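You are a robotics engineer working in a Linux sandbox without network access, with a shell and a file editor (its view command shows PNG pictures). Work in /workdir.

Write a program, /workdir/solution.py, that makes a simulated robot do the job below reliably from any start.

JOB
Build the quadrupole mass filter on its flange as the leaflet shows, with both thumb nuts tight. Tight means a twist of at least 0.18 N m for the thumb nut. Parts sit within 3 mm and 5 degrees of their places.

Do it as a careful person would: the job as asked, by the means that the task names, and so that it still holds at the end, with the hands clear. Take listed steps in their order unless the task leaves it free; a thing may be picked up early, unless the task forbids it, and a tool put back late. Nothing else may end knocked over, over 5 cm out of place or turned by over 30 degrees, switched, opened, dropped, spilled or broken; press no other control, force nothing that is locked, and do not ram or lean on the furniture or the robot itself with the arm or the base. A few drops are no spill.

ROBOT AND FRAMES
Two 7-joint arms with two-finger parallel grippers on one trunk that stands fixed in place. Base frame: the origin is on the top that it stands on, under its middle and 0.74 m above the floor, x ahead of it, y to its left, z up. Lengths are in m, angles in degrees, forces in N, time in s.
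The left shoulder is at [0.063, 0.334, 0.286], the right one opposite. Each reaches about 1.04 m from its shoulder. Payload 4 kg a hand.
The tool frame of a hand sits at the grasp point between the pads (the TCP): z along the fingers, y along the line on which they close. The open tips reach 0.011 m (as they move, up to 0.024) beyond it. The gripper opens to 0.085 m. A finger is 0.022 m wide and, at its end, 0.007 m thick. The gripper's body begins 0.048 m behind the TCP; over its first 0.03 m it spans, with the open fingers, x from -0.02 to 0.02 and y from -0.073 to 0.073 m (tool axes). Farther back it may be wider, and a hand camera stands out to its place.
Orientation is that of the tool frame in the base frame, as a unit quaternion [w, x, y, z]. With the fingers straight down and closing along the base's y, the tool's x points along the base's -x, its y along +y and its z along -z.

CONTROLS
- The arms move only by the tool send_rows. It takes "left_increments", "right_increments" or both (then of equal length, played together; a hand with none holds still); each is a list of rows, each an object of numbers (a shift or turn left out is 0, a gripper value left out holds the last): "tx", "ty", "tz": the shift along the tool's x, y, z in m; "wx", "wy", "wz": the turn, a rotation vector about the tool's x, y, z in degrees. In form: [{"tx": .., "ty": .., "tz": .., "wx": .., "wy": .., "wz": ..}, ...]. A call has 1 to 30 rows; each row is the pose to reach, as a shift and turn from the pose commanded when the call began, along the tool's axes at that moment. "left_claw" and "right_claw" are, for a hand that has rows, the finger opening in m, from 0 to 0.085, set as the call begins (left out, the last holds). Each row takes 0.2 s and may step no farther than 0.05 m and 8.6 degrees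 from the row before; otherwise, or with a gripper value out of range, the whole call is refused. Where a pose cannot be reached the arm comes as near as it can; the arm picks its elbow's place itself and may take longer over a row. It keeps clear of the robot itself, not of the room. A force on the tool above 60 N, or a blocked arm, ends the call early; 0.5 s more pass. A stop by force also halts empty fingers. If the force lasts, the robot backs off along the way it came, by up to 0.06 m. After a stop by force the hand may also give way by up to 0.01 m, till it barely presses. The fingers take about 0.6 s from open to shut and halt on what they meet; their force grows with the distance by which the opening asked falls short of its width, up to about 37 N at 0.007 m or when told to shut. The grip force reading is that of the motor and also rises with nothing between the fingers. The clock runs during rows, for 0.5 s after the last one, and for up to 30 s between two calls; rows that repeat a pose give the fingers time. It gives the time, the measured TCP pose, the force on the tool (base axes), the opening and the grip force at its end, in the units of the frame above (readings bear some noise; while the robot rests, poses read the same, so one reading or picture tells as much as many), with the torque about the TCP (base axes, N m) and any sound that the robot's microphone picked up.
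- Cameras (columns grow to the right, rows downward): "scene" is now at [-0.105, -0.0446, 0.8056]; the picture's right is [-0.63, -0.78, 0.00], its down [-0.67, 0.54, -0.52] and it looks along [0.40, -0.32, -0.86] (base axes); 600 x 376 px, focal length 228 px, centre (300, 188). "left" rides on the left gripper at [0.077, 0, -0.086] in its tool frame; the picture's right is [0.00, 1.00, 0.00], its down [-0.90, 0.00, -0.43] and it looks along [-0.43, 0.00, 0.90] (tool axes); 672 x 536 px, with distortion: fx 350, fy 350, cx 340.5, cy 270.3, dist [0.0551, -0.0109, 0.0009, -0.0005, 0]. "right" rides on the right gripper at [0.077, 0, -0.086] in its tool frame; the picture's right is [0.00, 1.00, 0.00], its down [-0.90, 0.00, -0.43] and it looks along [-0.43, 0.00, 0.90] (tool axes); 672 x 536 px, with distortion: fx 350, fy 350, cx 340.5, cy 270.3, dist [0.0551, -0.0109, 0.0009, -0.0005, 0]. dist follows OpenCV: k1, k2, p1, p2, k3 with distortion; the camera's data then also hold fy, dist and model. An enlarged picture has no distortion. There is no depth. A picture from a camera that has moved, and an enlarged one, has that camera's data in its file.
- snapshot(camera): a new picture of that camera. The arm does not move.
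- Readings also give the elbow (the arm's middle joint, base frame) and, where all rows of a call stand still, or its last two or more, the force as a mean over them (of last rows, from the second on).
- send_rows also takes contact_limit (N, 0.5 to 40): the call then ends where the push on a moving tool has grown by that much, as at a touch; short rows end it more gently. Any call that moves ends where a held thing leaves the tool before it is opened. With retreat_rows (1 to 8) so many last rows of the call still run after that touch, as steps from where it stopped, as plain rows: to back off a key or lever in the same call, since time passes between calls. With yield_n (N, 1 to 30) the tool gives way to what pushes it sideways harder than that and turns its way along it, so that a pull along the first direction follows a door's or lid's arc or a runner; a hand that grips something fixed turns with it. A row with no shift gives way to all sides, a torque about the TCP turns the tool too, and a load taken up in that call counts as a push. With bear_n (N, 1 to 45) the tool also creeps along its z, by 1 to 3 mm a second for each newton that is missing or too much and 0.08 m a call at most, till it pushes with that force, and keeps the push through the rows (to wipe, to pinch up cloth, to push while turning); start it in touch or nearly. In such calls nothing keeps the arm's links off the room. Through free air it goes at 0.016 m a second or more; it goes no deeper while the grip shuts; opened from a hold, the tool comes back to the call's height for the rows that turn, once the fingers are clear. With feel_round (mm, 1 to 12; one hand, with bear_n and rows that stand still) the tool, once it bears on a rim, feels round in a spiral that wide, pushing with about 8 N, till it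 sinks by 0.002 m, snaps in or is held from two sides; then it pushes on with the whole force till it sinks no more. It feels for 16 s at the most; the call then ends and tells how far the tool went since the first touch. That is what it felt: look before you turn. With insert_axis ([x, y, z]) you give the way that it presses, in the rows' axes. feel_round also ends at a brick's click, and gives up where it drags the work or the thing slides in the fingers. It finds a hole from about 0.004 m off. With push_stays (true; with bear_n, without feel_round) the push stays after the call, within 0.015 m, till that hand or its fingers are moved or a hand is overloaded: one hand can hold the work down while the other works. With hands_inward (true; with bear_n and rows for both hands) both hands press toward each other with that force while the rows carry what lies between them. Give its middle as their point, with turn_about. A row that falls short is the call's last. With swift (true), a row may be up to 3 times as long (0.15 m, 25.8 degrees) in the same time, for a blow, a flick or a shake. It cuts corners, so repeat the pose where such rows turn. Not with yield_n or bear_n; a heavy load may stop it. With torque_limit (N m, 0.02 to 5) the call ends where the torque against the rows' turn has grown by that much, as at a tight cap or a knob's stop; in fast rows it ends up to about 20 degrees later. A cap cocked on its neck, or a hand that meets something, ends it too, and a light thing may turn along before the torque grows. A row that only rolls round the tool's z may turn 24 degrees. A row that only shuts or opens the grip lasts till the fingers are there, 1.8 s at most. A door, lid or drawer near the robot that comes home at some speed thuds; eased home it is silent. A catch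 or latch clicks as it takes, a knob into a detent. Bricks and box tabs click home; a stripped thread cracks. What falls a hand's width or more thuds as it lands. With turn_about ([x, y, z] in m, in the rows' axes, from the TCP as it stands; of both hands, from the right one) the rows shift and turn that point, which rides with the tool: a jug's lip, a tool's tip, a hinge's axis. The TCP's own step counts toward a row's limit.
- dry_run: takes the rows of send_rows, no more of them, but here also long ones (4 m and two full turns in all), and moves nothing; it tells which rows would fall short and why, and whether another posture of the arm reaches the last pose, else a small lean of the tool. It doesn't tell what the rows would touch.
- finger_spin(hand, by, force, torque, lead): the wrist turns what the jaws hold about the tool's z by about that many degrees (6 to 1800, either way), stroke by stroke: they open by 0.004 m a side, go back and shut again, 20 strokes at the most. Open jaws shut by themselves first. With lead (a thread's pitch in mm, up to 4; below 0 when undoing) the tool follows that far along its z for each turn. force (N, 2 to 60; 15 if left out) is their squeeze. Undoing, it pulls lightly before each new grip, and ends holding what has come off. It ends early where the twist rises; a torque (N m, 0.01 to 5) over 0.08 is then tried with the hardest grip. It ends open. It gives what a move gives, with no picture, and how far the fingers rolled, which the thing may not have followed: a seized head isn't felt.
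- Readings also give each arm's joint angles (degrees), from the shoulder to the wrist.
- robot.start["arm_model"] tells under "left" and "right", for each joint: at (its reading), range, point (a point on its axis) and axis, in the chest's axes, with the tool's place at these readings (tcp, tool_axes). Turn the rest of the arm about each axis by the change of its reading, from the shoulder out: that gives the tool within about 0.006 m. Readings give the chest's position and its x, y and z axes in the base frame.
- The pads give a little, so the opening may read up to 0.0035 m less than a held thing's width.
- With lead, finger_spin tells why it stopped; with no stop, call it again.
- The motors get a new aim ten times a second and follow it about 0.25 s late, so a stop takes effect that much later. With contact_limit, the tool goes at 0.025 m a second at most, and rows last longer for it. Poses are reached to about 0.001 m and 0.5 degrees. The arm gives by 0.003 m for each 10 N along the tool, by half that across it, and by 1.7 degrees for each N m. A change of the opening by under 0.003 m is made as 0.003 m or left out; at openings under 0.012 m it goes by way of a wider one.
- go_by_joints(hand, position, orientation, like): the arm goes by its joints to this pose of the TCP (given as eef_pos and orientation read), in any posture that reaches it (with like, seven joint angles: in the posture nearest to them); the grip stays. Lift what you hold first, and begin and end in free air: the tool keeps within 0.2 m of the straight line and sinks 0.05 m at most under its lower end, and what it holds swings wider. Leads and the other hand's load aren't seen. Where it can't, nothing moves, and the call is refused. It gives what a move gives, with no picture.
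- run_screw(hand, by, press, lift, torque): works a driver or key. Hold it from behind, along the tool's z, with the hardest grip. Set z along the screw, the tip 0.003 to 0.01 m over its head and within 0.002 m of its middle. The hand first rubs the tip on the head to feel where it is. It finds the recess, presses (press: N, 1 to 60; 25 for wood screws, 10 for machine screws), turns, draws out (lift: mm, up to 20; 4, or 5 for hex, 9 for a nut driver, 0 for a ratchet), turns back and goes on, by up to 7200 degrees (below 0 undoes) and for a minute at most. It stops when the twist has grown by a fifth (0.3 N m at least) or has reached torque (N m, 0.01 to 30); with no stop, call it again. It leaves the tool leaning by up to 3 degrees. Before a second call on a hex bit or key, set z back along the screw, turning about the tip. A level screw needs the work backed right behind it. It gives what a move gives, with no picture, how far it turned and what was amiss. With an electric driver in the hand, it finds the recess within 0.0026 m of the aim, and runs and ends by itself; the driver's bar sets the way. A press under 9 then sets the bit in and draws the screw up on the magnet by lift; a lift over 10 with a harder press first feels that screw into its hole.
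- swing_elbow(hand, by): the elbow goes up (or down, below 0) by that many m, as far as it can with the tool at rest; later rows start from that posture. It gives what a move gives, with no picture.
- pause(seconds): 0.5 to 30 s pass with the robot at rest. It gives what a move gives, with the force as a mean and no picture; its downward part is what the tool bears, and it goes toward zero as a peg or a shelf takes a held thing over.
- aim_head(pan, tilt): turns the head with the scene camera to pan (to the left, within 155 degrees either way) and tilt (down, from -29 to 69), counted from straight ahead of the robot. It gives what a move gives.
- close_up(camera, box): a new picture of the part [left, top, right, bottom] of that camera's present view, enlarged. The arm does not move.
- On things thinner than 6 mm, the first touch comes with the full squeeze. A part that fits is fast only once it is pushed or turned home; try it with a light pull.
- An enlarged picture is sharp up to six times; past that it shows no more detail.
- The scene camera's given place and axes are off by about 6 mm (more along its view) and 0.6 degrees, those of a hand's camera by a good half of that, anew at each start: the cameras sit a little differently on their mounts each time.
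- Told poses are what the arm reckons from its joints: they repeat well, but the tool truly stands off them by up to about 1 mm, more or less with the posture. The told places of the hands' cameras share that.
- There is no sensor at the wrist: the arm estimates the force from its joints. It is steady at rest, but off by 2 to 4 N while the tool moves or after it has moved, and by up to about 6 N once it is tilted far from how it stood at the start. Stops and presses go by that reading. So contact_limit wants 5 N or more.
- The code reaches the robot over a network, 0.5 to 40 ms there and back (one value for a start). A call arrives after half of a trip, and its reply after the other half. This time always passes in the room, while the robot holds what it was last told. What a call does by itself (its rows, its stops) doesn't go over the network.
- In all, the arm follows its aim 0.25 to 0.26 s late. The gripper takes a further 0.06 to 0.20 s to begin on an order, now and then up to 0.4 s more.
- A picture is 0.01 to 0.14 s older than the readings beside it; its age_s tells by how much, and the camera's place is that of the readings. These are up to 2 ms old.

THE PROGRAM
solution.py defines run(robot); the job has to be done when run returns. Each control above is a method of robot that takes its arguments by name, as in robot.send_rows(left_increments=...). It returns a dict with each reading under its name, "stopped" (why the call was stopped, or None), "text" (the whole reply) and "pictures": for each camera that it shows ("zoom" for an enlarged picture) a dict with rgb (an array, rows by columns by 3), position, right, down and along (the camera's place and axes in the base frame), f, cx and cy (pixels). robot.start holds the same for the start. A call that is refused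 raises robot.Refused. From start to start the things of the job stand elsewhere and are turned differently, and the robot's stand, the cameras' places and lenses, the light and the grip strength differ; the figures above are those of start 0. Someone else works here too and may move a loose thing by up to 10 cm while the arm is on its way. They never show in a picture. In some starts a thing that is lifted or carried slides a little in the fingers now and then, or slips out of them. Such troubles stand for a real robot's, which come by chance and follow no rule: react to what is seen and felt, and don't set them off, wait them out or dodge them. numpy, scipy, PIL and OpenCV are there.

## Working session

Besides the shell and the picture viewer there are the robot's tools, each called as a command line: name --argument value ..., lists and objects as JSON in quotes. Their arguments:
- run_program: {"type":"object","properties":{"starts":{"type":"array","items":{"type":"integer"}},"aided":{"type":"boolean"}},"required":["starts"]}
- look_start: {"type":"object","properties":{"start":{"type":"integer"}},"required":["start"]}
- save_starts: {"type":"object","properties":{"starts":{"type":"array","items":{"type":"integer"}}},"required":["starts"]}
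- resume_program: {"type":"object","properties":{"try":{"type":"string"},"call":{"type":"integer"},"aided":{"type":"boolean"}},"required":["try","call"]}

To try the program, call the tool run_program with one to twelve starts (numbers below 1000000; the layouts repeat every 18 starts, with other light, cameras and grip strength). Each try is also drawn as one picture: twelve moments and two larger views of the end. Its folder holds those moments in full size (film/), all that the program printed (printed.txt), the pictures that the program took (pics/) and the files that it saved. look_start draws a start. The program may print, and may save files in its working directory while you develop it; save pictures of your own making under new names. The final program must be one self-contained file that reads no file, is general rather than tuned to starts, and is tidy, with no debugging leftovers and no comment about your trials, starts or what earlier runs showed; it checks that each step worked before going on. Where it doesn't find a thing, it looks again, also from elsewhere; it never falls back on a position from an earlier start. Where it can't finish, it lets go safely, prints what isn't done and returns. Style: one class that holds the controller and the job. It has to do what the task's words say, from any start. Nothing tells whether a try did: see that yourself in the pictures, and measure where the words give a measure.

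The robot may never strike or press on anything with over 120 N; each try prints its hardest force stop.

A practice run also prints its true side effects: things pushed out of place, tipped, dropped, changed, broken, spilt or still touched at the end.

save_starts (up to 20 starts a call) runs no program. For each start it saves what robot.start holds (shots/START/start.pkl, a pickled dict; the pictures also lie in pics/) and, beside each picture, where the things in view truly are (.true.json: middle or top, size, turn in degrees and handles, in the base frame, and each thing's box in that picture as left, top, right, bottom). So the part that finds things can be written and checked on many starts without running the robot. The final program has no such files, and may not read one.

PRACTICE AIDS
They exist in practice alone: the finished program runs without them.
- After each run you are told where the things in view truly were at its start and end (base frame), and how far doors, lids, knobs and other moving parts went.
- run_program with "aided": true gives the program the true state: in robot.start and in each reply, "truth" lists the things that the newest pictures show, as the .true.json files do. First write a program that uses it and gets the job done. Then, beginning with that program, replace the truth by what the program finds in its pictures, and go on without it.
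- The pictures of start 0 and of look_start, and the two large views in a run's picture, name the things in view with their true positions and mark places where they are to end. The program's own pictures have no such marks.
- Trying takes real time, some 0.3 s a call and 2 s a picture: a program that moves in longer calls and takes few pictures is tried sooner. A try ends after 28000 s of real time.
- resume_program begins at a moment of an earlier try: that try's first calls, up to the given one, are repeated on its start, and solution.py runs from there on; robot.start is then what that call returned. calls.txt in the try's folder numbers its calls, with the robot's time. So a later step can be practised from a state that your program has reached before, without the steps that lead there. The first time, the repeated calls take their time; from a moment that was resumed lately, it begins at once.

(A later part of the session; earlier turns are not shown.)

```bash
cd /workdir && cat dev/p0_head.py dev/p0_init.py dev/p1_vision.py
```

```text
"""Builds the quadrupole mass filter on its flange, as its leaflet shows.

Every thing is found by fitting a model of its edges to the pictures. Poses are 4 x 4 matrices in the
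base frame. A thing's own frame lies in the middle of its underside, z up, x along its length.
"""
from contextlib import suppress
from heapq import heappop, heappush
from itertools import count, product
from types import SimpleNamespace

import cv2
import numpy as np
from numpy.linalg import inv, norm
from scipy.linalg import block_diag
from scipy.optimize import least_squares
from scipy.spatial.transform import Rotation

MM = 0.001
UP = np.array([0.0, 0.0, 1.0])
SHOULDER = {"left": np.array([0.063, 0.334, 0.286]), "right": np.array([0.063, -0.334, 0.286])}
OTHER = {"left": "right", "right": "left"}
UPPER_ARM, FOREARM, HAND_LENGTH = 0.421, 0.314, 0.310


def turn(axis, degrees):
    return Rotation.from_euler(axis, degrees, degrees=True).as_matrix()


def rotation(vector):
    return Rotation.from_rotvec(vector).as_matrix()


def rotation_vector(axes):
    return Rotation.from_matrix(axes).as_rotvec()


def frame(place=(0, 0, 0), axes=np.eye(3)):
    pose = np.eye(4)
    pose[:3, :3], pose[:3, 3] = axes, place
    return pose


def shifted(pose, by):
    return frame(pose[:3, 3] + by, pose[:3, :3])


def carry(pose, points):
    return np.asarray(points) @ pose[:3, :3].T + pose[:3, 3]


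def distance(a, b):
    return norm(a[:3, 3] - b[:3, 3])


def alike(a, b, within):
    """Whether two poses lie so near each other, and are turned by less than 4 degrees."""
    return distance(a, b) < within and norm(rotation_vector(a[:3, :3].T @ b[:3, :3])) < np.radians(4)


def unit(vectors):
    return vectors / np.maximum(norm(vectors, axis=-1, keepdims=True), 1e-12)


def azimuth(vector):
    return np.degrees(np.arctan2(vector[1], vector[0]))


def angle(a, b):
    return np.degrees(np.arccos(np.clip(unit(a) @ unit(b), -1, 1)))


def wrap(degrees):
    return (degrees + 180) % 360 - 180


def swing(a, b):
    """The shortest turn from one direction to another, as a rotation vector."""
    return unit(np.cross(a, b)) * np.radians(angle(a, b))


def down(yaw, lean=0):
    """Tool axes with the fingers down and the wrist leaning toward the yaw."""
    return turn("z", yaw) @ turn("y", lean) @ np.diag([-1.0, 1.0, -1.0])


def fingertip(opening):
    """How far the fingers reach beyond the TCP."""
    return np.sqrt(0.05715 ** 2 - (opening / 2 - 0.0052) ** 2) - 0.0328


# An edge model has one row for each sample, in mm: point, direction, the normals of the two faces
# that meet there, and the radius by which the edge is rounded.
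def samples(points, direction, face_a, face_b, radius=0.0):
    columns = [np.broadcast_to(np.asarray(c, float), np.shape(points)) for c in (points, direction, face_a, face_b)]
    return np.column_stack(columns + [np.full(len(points), radius)])


def circle(radius, z, x=0, y=0, up=1, outer=False, rounding=0.0):
    a = np.linspace(0, 2 * np.pi, int(np.clip(4 * radius, 14, 64)), endpoint=False)
    out = np.column_stack([np.cos(a), np.sin(a), 0 * a])
    return samples(out * radius + (x, y, z), np.cross(UP, out), up * UP, out if outer else up * UP, rounding)


def line(a, b, face_a, face_b, radius=0.0):
    a, b = np.array(a, float), np.array(b, float)
    number = int(np.clip(norm(b - a) / 2.5, 2, 28))
    return samples(a + np.outer((np.arange(number) + 0.5) / number, b - a), unit(b - a), face_a, face_b, radius)


def shaft(radius, low, high, x=0):
    return np.vstack([line((x, 0, low), (x, 0, high), 0, 0, side * radius) for side in (-1, 1)])


def block(length, width, low, high, x=0, y=0):
    rows = []
    for sign, (z, up) in product((-1, 1), ((low, -UP), (high, UP))):
        across, along = y + sign * width / 2, x + sign * length / 2
        rows.append(line((x - length / 2, across, z), (x + length / 2, across, z), up, (0, sign, 0)))
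        rows.append(line((along, y - width / 2, z), (along, y + width / 2, z), up, (sign, 0, 0)))
    return np.vstack(rows)


def plate(height, centre_face=None, rod_faces=()):
    rows = [block(92, 40, 0, height), circle(2.5, 0, up=-1)]
    rows.append(circle(2.5, height) if centre_face is None else centre_face)
    for up in (-1, 1):
        rows += [circle(3.6, height * (up > 0), x, up=up) for x in (-34, 34)]
        rows += [circle(6.35, height * (up > 0), x, y, up) for x, y in product((-8, 8), repeat=2) if up in rod_faces]
    return np.vstack(rows)


def tube(height):
    ends = [circle(r, height * (up > 0), up=up) for up in (-1, 1) for r in (4.0, 6.6)]
    rims = [circle(6.6, z, up=up, outer=True, rounding=0.4) for z, up in ((0.4, -1), (height - 0.4, 1))]
    return np.vstack(ends + rims + [shaft(7, 1, height - 1)])


BOLT_HOLES = [(52 * np.cos(a), 52 * np.sin(a)) for a in np.radians(np.arange(22.5, 360, 45))]
PANEL = [(-210, -96, 0), (210, -96, 0), (210, 57, 265), (-210, 57, 265)]
EDGES = {
    "flange": np.vstack([circle(3.15, 16, x, y) for x, y in BOLT_HOLES] + [circle(59, 16)]),
    "studs": np.vstack([shaft(3, 30, 150, x) for x in (-34, 34)] + [circle(2, 153, x) for x in (-34, 34)]),
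    "leaflet": np.vstack([line(a, b, UP, UP) for a, b in zip(PANEL, PANEL[1:] + PANEL[:1])]),
    "pole board": np.vstack([block(184, 152, 0, 8), block(160, 24, 8, 38, y=56)]),
    "lens board": np.vstack([block(224, 140, 0, 8)] + [block(6, 34, 8, 16, x) for x in (-82, -38, 38, 82)]),
    "entrance lens": plate(3),
    "white collar": plate(16, rod_faces=(1,)),
    "pink collar": plate(12, rod_faces=(-1, 1)),
    "exit lens": plate(3, np.vstack([circle(8, 7, outer=True), circle(4, 7)])),
    "sleeve": tube(64),
    "spacer": tube(15),
    "rod": np.vstack([shaft(6, 3, 97), circle(4, 0, up=-1), circle(4, 100),
                      circle(6, 2.4, up=-1, outer=True, rounding=0.01), circle(6, 97.6, outer=True, rounding=0.01)]),
    "rod outline": np.vstack([shaft(6, 3, 97)] + [circle(4, z, up=up, outer=True, rounding=0.01)
                                                  for z, up in ((0, -1), (100, 1))]),
    "nut": np.vstack([circle(12.4, 15, up=-1, outer=True), circle(12.8, 14.2, outer=True, rounding=0.01),
                      circle(12.8, 5, up=-1, outer=True), circle(3.85, 15), shaft(12.8, 5, 14),
                      circle(3.85, 0, up=-1), circle(6.6, 0, up=-1), shaft(7, 0, 5)]),
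}
FLANGE = np.vstack([EDGES["flange"], EDGES["studs"]])


# A solid is a box whose upright edges may be rounded: middle, axes, half sizes and that radius.
def solid(low, high, length=0, width=0, radius=0, x=0, y=0):
    sizes = np.array([length / 2, width / 2, (high - low) / 2, radius])
    return np.r_[x * MM, y * MM, (low + high) / 2 * MM, np.eye(3).ravel(), sizes * MM]


def placed(solids, pose):
    solids = np.reshape(solids, (-1, 16))
    axes = solids[:, 3:12].reshape(-1, 3, 3) @ pose[:3, :3].T
    return np.column_stack([carry(pose, solids[:, :3]), axes.reshape(-1, 9), solids[:, 12:]])


def box_sizes(solids):
    return solids[..., 12:15] + solids[..., 15:] * (1, 1, 0)


def corners(one):
    return one[:3] + (np.array(list(product((-1, 1), repeat=3))) * box_sizes(one)) @ one[3:12].reshape(3, 3)


def flipped(kind, pose):
    return pose @ frame(PARTS[kind].height * UP, turn("x", 180))


def middle_of(kind, pose):
    return carry(pose, PARTS[kind].height / 2 * UP)


def outline(kind, pose):
    return np.vstack([corners(one) for one in placed(SOLIDS[kind], pose)])


def gaps(poses, own, others):
    """For each pose, how near the solids that ride on it come to each of the others; up to 30 mm."""
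    moved = np.array([placed(own, pose) for pose in poses])
    apart = others[:, :3] - moved[:, :, None, :3]
    sizes = norm(box_sizes(own), axis=1)[:, None] + norm(box_sizes(others), axis=1)
    result = np.full(apart.shape[:3], 30 * MM)
    near = np.nonzero(norm(apart, axis=3) - sizes < 30 * MM)
    a, b, apart = moved[near[:2]], others[near[2]], apart[near][:, :, None]
    axes_a, axes_b = a[:, 3:12].reshape(-1, 3, 3), b[:, 3:12].reshape(-1, 3, 3)
    nearest = np.clip((axes_a @ apart)[..., 0], -box_sizes(a), box_sizes(a))
    radial = (apart[..., 0] - np.einsum("ki,kij->kj", nearest, axes_a))[:, None]
    radial = radial @ axes_b[:, :2].transpose(0, 2, 1) @ axes_b[:, :2]
    crossed = np.cross(axes_a[:, :, None], axes_b[:, None]).reshape(-1, 9, 3)
    ways = unit(np.hstack([axes_a, axes_b, crossed, radial]) + 1e-9)
    gap = np.abs(ways @ apart)[..., 0]
    for one, axes in ((a, axes_a), (b, axes_b)):
        local = np.abs(ways @ axes.transpose(0, 2, 1))
        gap -= (local @ one[:, 12:15, None])[..., 0] + norm(local[..., :2], axis=2) * one[:, 15:]
    result[near] = np.minimum(gap.max(1), 30 * MM)
    return result.min(1)


def hand_solids(width, opening):
    """The space that a hand takes while its fingers move between two openings; the fingers come first."""
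    tip, inner, outer = fingertip(width) / MM, width / 2 / MM, opening / 2 / MM
    links = ((tip - 38, tip, 22, 7.5), (tip - 55, tip - 20, 28, 20), (-80, tip - 38, 40, 32))
    fingers = [solid(low, high, length, outer + thick - inner, y=side * (outer + thick + inner) / 2)
               for (low, high, length, thick), side in product(links, (-1, 1))]
    return np.array(fingers + [solid(-80, -48, 40, 80), solid(-350, -80, radius=46), solid(-130, -80, 80, 50, x=62)])


NOTHING = np.zeros((0, 16))
TABLE = solid(-100, 0, 4000, 4000)
SOLIDS = {
    "flange": [solid(0, 16, radius=59)] + [solid(16, high, radius=radius, x=x)
                                           for x in (-34, 34) for high, radius in ((24, 7), (153, 3))],
    "leaflet": placed(solid(0, 320, 440, 30), frame((0, -0.09, 0), turn("x", -30))),
    "pole board": [solid(0, 8, 184, 152), solid(8, 38, 160, 24, y=56)] + [solid(8, 20, radius=3, x=x)
                                                                          for x in (-66, -22, 22, 66)],
    "lens board": [solid(0, 8, 224, 140)] + [solid(8, 16, 6, 124, x=x) for x in (-82, -38, 38, 82)],
    "entrance lens": [solid(0, 3, 92, 40)],
    "white collar": [solid(0, 16, 92, 40)],
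    "pink collar": [solid(0, 12, 92, 40)],
    "exit lens": [solid(0, 3, 92, 40), solid(3, 7, radius=8)],
    "sleeve": [solid(0, 64, radius=7)],
    "spacer": [solid(0, 15, radius=7)],
    "rod": [solid(0, 100, radius=6)],
    "nut": [solid(0, 15, radius=12.8)],
}


def part(board, height, width, either_way, depths, red_green, red_blue, brightness=(0, 9)):
    """A part's measures, how deep the fingers may take it, and the ranges of its colour's log ratios."""
    return SimpleNamespace(board=board, height=height * MM, width=width * MM, depths=np.array(depths) * MM,
                           round=width < 40, long=height > 40, either_way=either_way,
                           colour=np.array([red_green, red_blue, brightness]))


PARTS = {
    "entrance lens": part("lens board", 3, 40, True, (7, 4.5, 2.3, 0), (-0.12, 0.1), (-0.35, 0.22)),
    "white collar": part("lens board", 16, 40, False, (11, 8, 5), (-0.1, 0.09), (-0.2, 0.22), (0.85, 9)),
    "pink collar": part("lens board", 12, 40, True, (10, 7, 4.5), (0.08, 0.4), (0.03, 0.5)),
    "exit lens": part("lens board", 3, 40, False, (7, 4.5, 2.3, 0), (-0.05, 0.5), (0.45, 3)),
    "sleeve": part("pole board", 64, 14, True, (14, 20, 28, 3), (-0.15, 0.09), (-0.35, 0.2)),
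    "spacer": part("pole board", 15, 14, True, (11, 8), (0.02, 0.26), (0.18, 0.65)),
    "rod": part("pole board", 100, 12, True, (9, 13, 21, 32, 44, 3), (-0.05, 0.5), (0.6, 3)),
    "nut": part("pole board", 15, 25, False, (10, 7.5, 5), (-0.25, 0.2), (-0.4, 0.25), (0, 0.56)),
}


def step(kind, x, y, z, latest, entry=153):
    """Where a part sits on the flange, the height from which it may be let go, and where it first meets a guide."""
    return SimpleNamespace(kind=kind, seat=np.array([x, y, z]) * MM, latest=latest * MM, entry=entry * MM)


STEPS = [
    step("entrance lens", 0, 0, 24, 68),
    step("white collar", 0, 0, 27, 71),
    *(step("sleeve", x, 0, 43, 79) for x in (-34, 34)),
    step("pink collar", 0, 0, 107, 126),
    *(step("rod", x, y, 31, 67, entry=119) for x, y in ((-8, 8), (8, -8), (8, 8), (-8, -8))),
    *(step("spacer", x, 0, 119, 129) for x in (-34, 34)),
    step("exit lens", 0, 0, 134, 146),
    *(step("nut", x, 0, 137, 143) for x in (-34, 34)),
]
STUD_STEP = 135 * MM  # below it the studs are a little thicker
THREAD_START = 143.3 * MM  # a nut slides down to here before it has to be turned
TIGHT = 0.18  # N m


class Builder:
    """Controls the robot and does the job. A setback is raised as a RuntimeError."""

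    def __init__(self, robot):
        self.robot, self.now = robot, robot.start
        self.dice = np.random.default_rng(0)
        self.aim = {hand: self.tool(hand) for hand in SHOULDER}
        self.lenses = {hand: self.prepared(robot.start["pictures"][hand]) for hand in SHOULDER}
        for hand, lens in self.lenses.items():
            lens.pose = inv(self.aim[hand]) @ lens.pose
        self.mounts = {hand: np.eye(4) for hand in SHOULDER}
        self.parked = set()
        self.flange, self.boards, self.leaflet = np.eye(4), {}, NOTHING
        self.leads = {"lens board": [], "pole board": []}  # where the head's camera suggests each board
        self.loose, self.seated, self.held = [], [], None
        self.released = []  # where parts have left the fingers in the present step
        self.missed = []  # poses of the tool in which it has failed to take a part since it last held one
        self.astray = {}  # for kinds of part that have left their board: where one was last known to be

    # ---- Finding things in pictures ----

    @staticmethod
    def project(picture, points):
        local = (points - picture.pose[:3, 3]) @ picture.pose[:3, :3]
        return local[..., :2] / np.maximum(local[..., 2:], 0.01) * picture.f + picture.centre

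    @staticmethod
    def visible_edges(edges, pose, eye):
        """The points and directions of those edges of a thing that face the eye."""
        points, along, face_a, face_b = edges[:, 0:3] * MM, edges[:, 3:6], edges[:, 6:9], edges[:, 9:12]
        radius = edges[:, 12:] * MM
        sight = carry(inv(pose), eye) - points
        front_a, front_b = np.sum(face_a * sight, 1) >= 0, np.sum(face_b * sight, 1) > 0
        side = unit(np.cross(along, sight))
        side[np.sum(side * (face_a + face_b), 1) < 0] *= -1
        shown = np.where(radius[:, 0] == 0, front_a | front_b, front_a ^ front_b)
        return carry(pose, (points + radius * side)[shown]), along[shown] @ pose[:3, :3].T

    @staticmethod
    def in_sight(points, eye, solids):
        """Which points no solid hides from the eye."""
        axes, sizes = solids[:, 3:12].reshape(-1, 3, 3), box_sizes(solids)[:, None] - 0.3 * MM
        begin = (points - solids[:, None, :3]) @ axes.transpose(0, 2, 1)
        way = (eye - points) @ axes.transpose(0, 2, 1) + 1e-12
        enter, leave = np.sort([(-sizes - begin) / way, (sizes - begin) / way], axis=0)
        return ~np.any(np.maximum(enter.max(2), 0.003) < np.minimum(leave.min(2), 1), axis=0)

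    def uncovered(self, edges, pose, picture, solids):
        return edges[self.in_sight(carry(pose, edges[:, :3] * MM), picture.pose[:3, 3], solids)]

    @staticmethod
    def edge_field(image):
        """For each pixel the edge's direction, at its double angle, with a length of up to 1 for its strength."""
        smooth = cv2.GaussianBlur(image, (0, 0), 1.0)
        gx, gy = cv2.Sobel(smooth, -1, 1, 0, scale=1 / 8), cv2.Sobel(smooth, -1, 0, 1, scale=1 / 8)
        field = np.dstack([np.mean(gx * gx - gy * gy, 2), np.mean(2 * gx * gy, 2)])
        strength = norm(field, axis=2, keepdims=True)
        return field / (strength + 0.02 * np.sqrt(strength) + 1e-5)

    @staticmethod
    def double_angle(directions):
        x, y = np.moveaxis(unit(directions), -1, 0)
        return np.stack([y * y - x * x, -2 * x * y], axis=-1)

    def top_view(self, pictures, middle, reach, pixel):
        """The edge field of the level plane through a point, as seen from straight above."""
        steps = np.arange(-int(reach / pixel), int(reach / pixel) + 1) * pixel
        places = np.dstack(np.meshgrid(steps, steps, 0.0)) + middle
        field, weight = np.zeros(places.shape[:2] + (2,), np.float32), np.zeros(places.shape[:2])
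        for picture in pictures:
            at = self.project(picture, places).astype(np.float32)
            blur = 0.4 * pixel * picture.f / norm(picture.pose[:3, 3] - middle)
            flat = cv2.remap(cv2.GaussianBlur(picture.log, (0, 0), blur), at, None, cv2.INTER_LINEAR,
                             borderMode=cv2.BORDER_REPLICATE)
            margin = cv2.remap(picture.margin, at, None, cv2.INTER_NEAREST)
            better = margin > np.maximum(weight, 3)
            field[better], weight[better] = self.edge_field(flat)[better], margin[better]
        return field, places

    def search(self, pictures, edges, rest, middle, reach, most, level, pixel, yaws, band=4.5 * MM):
        """The likeliest poses of a thing that rests as given, by those of its edges that lie near a level."""
        field, places = self.top_view(pictures, np.r_[middle[:2], level], reach, pixel)
        best, best_yaw = np.zeros(field.shape[:2]), np.zeros(field.shape[:2])
        for yaw in yaws:
            points, along = self.visible_edges(edges, frame(axes=turn("z", yaw)) @ rest, 10 * UP)
            near = np.abs(points[:, 2] - level) < band
            cells = np.round(points[near, :2] / pixel).astype(int)
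            half = np.abs(cells).max()
            kernel = np.zeros((2 * half + 1, 2 * half + 1, 2), np.float32)
            np.add.at(kernel, (cells[:, 1] + half, cells[:, 0] + half), self.double_angle(along[near, :2]) / near.sum())
            score = sum(cv2.filter2D(field[..., i], -1, kernel[..., i], borderType=cv2.BORDER_CONSTANT) for i in (0, 1))
            best_yaw[score > best] = yaw
            best = np.maximum(best, score)
        peaks = np.argwhere((best == cv2.dilate(best, np.ones((7, 7)))) & (best > 0.15))
        peaks = sorted(map(tuple, peaks), key=lambda p: -best[p])[:most]
        return [frame(places[p] * (1, 1, 0), turn("z", best_yaw[p])) @ rest for p in peaks]

    @staticmethod
    def nudged(pose, pivot, by):
        """The pose after a shift and a turn about the pivot."""
        turned = rotation(by[3:])
        return frame(pivot + by[:3] + turned @ (pose[:3, 3] - pivot), turned @ pose[:3, :3])

    def agreement(self, picture, points, wanted, shrink=1):
        """How well the edges of a picture, shrunk by a factor, run as wanted at each set of points."""
        if shrink not in picture.fields:
            small = cv2.resize(picture.log, None, fx=1 / shrink, fy=1 / shrink, interpolation=cv2.INTER_AREA)
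            picture.fields[shrink] = np.pad(self.edge_field(small), ((1, 1), (1, 1), (0, 0)))
        field, at = picture.fields[shrink], ((self.project(picture, points) + 0.5) / shrink + 1).astype(int)
        found = field[at[..., 1].clip(0, field.shape[0] - 1), at[..., 0].clip(0, field.shape[1] - 1)]
        return np.sum(found * wanted, 2).mean(1)

    def rough_fits(self, views, pose, pivot, spread):
        """A few nudges within the spread that lay the model roughly on the edges of each view."""
        probes = []
        for picture, edges in views:
            points, along = self.visible_edges(edges, pose, picture.pose[:3, 3])
            if len(points) < 12:
                return []
            points, along = points[::len(points) // 120 + 1], along[::len(points) // 120 + 1]
            wanted = self.double_angle(self.project(picture, points + along * MM) - self.project(picture, points))
            probes.append((picture, points - pivot, wanted, norm(pivot - picture.pose[:3, 3]) / picture.f))
        nudges, width = np.zeros((1, 6)), 1.0
        for grain, keep in 2 * [(1.0 * MM, 24)] + 2 * [(0.6 * MM, 12)] + 2 * [(0.35 * MM, 4)]:
            fresh = nudges[self.dice.integers(len(nudges), size=900)] + width * self.dice.normal(size=(900, 6))
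            nudges = np.vstack([nudges, fresh])
            moves = nudges @ spread.T
            turns, places = rotation(-moves[:, 3:]), pivot + moves[:, None, :3]
            scores = [self.agreement(picture, arms @ turns + places, wanted, int(max(1, round(grain / pixel))))
                      for picture, arms, wanted, pixel in probes]
            nudges = nudges[np.argsort(0.004 * np.sum(nudges ** 2, 1) - np.mean(scores, 0))[:keep]]
            width *= 0.6
        return nudges

    def edge_offsets(self, picture, edges, pose, reach):
        """For the model's points in view: how far off the nearest clear edge lies, and in which direction."""
        points, along = self.visible_edges(edges, pose, picture.pose[:3, 3])
        at = self.project(picture, points)
        inside = cv2.remap(picture.margin, at[None].astype(np.float32), None, cv2.INTER_NEAREST)[0] > 3
        if inside.sum() < 12:
            return None
        points, along, at = points[inside], along[inside], at[inside]
        tangent = unit(self.project(picture, points + along * MM) - at)
        normal = tangent[:, ::-1] * (1, -1)
        pixel = ((points - picture.pose[:3, 3]) @ picture.pose[:3, 2]) / picture.f
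        span = max(reach / pixel.mean(), 1.2)
        steps = np.arange(-int(4 * span) - 1, int(4 * span) + 2) / 2
        probes = (at[:, None] + normal[:, None] * steps[:, None]).astype(np.float32)
        gx, gy = (cv2.remap(g, probes, None, cv2.INTER_LINEAR) for g in picture.gradient)
        across, aslant = (norm(gx * d[:, None, :1] + gy * d[:, None, 1:], axis=2) for d in (normal, tangent))
        before, here, after = across[:, :-2], across[:, 1:-1], across[:, 2:]
        peak = (here >= before) & (here > after) & (here > 2 * aslant[:, 1:-1]) & (here > picture.grain)
        merit = peak * here / (here + 3 * picture.grain) * np.exp(-0.5 * (steps[1:-1] / span) ** 2)
        pick = np.arange(len(at)), merit.argmax(1)
        bend = np.maximum(2 * here[pick] - before[pick] - after[pick], 1e-9)
        offset = (steps[1:-1][pick[1]] + 0.25 * (after[pick] - before[pick]) / bend) * pixel
        sideways = np.cross(along, unit(points - picture.pose[:3, 3]))
        sideways *= np.sign(np.sum((sideways @ picture.pose[:3, :2]) * normal, 1))[:, None]
        scale = max(reach / 2, 0.6 * pixel.mean())
        met = (merit[pick] > 0) * np.exp(-0.5 * (offset / (1.5 * scale)) ** 2)
        return SimpleNamespace(points=points, sideways=unit(sideways), offset=offset,
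                               weight=(merit[pick] > 0) / (scale ** 2 + offset ** 2) / 9,
                               support=met.mean() * min(1.0, inside.mean() / 0.7), clarity=np.mean(met * merit[pick]),
                               evidence=(met - 0.35) @ norm(sideways, axis=1))

    def fit(self, pictures, edges, pose, shift, twist, axes=(np.eye(3), np.eye(3)), pivot=None, screens=NOTHING):
        """Fits a model to pictures, near a pose that may be off by so many mm and degrees along the given axes.

        Gives the pose; as support, the least share of the model's edges that a picture shows there; and as evidence,
        how far those that show outweigh those that do not. Edges behind the screens are left out. Each further
        camera may stand a little off its told place.
        """
        views = [(picture, self.uncovered(edges, pose, picture, screens)) for picture in pictures]
        best = SimpleNamespace(pose=pose, support=0.0, merit=-1.0, evidence=0.0)
        if min(len(shown) for _, shown in views) < 20:
            return best
        pivot = carry(pose, views[0][1][:, :3].mean(0) * MM) if pivot is None else pivot
        spread = block_diag(*axes) * np.r_[np.multiply(shift, MM), np.radians(twist)]
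        spreads = [np.hstack([spread, np.kron(which[1:], 0.6 * MM * np.eye(6, 3))]) for which in np.eye(len(views))]
        for nudge in self.rough_fits(views, pose, pivot, spread):
            nudge = np.r_[nudge, np.zeros(3 * len(views) - 3)]
            for reach in np.array([0.9, 0.6, 0.45, 0.3, 0.2, 0.2, 0.2]) * MM:
                seen = [self.edge_offsets(*view, self.nudged(pose, pivot, own @ nudge), reach)
                        for view, own in zip(views, spreads)]
                if not all(seen):
                    break
                stiffness, pull = np.eye(len(nudge)), -nudge
                for one, own in zip(seen, spreads):
                    arms = one.points - pivot - own[:3] @ nudge
                    slope = np.hstack([one.sideways, np.cross(arms, one.sideways)]) @ own
                    stiffness += slope.T * one.weight @ slope
                    pull += slope.T * one.weight @ one.offset
                nudge = nudge + np.linalg.solve(stiffness, pull)
            else:
                merit = np.mean([one.support + 0.3 * one.clarity for one in seen]) - 0.004 * nudge @ nudge
                if merit > best.merit:
                    best = SimpleNamespace(pose=self.nudged(pose, pivot, spreads[0] @ nudge), merit=merit,
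                                           support=min(one.support for one in seen),
                                           evidence=sum(one.evidence for one in seen))
        return best

    @staticmethod
    def with_edges(picture, log):
        """The picture with the edges of an image of its log brightness."""
        smooth = cv2.GaussianBlur(log, (0, 0), 1.0)
        gradient = [cv2.Sobel(smooth, -1, *order, scale=1 / 8) for order in ((1, 0), (0, 1))]
        grain = max(0.004, 2.5 * float(np.median(norm(gradient[0], axis=2))))
        return SimpleNamespace(**{**vars(picture), "log": log, "gradient": gradient, "grain": grain, "fields": {}})

    def prepared(self, shot, mount=np.eye(4), hidden=()):
        """A picture with what the fits need; hidden lists the solids that block its view."""
        axes = Rotation.from_matrix(np.column_stack([shot["right"], shot["down"], shot["along"]])).as_matrix()
        picture = SimpleNamespace(rgb=shot["rgb"], f=shot["f"], centre=np.array([shot["cx"], shot["cy"]]) - 0.5,
                                  pose=frame(shot["position"], axes) @ mount, white=np.percentile(shot["rgb"], 70))
        clear = np.pad(np.ones(np.subtract(picture.rgb.shape[:2], 2), np.uint8), 1)
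        for one in hidden:
            cv2.fillConvexPoly(clear, cv2.convexHull(self.project(picture, corners(one)).astype(np.int32)), 0)
        picture.margin = cv2.distanceTransform(clear, cv2.DIST_L2, 3)
        return self.with_edges(picture, np.log(np.asarray(picture.rgb, np.float32) + 30))

    def golden(self, picture):
        """The picture with only the outlines of what is golden, without gleams and shadows."""
        gold = cv2.GaussianBlur(picture.log[..., 0] - picture.log[..., 2], (0, 0), 0.7)
        gold = np.clip(gold - np.percentile(gold, 60), 0.1, 0.5)
        gleam = int(4 * MM * picture.f / picture.pose[2, 3]) | 1
        gold = cv2.morphologyEx(gold, cv2.MORPH_CLOSE, np.ones((gleam, gleam)))
        return self.with_edges(picture, np.dstack([gold] * 3))

    @staticmethod
    def solve_mount(sightings, flange):
        """The camera's true place on its mount, and the flange's pose, from several views of the flange."""
        def poses(x):
            return frame(x[:3], rotation(x[3:6])), frame(flange[:3, 3] + x[6:9], rotation(x[9:]) @ flange[:3, :3])

        def misfit(x):
            mount, pose = poses(x)
            errors = [inv(pose) @ camera @ mount @ seen for camera, seen in sightings]
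            rows = [np.r_[e[:3, 3] / (0.3 * MM), rotation_vector(e[:3, :3]) / 0.0007] for e in errors]
            return np.concatenate(rows + [x[:3] / (5 * MM), x[3:6] / 0.01, [pose[2, 3] / MM], x[9:11] / 0.002])

        solved = least_squares(misfit, np.zeros(12), x_scale=MM, loss="soft_l1", f_scale=2)
        return *poses(solved.x), np.abs(solved.fun[:6 * len(sightings)]).max()
```

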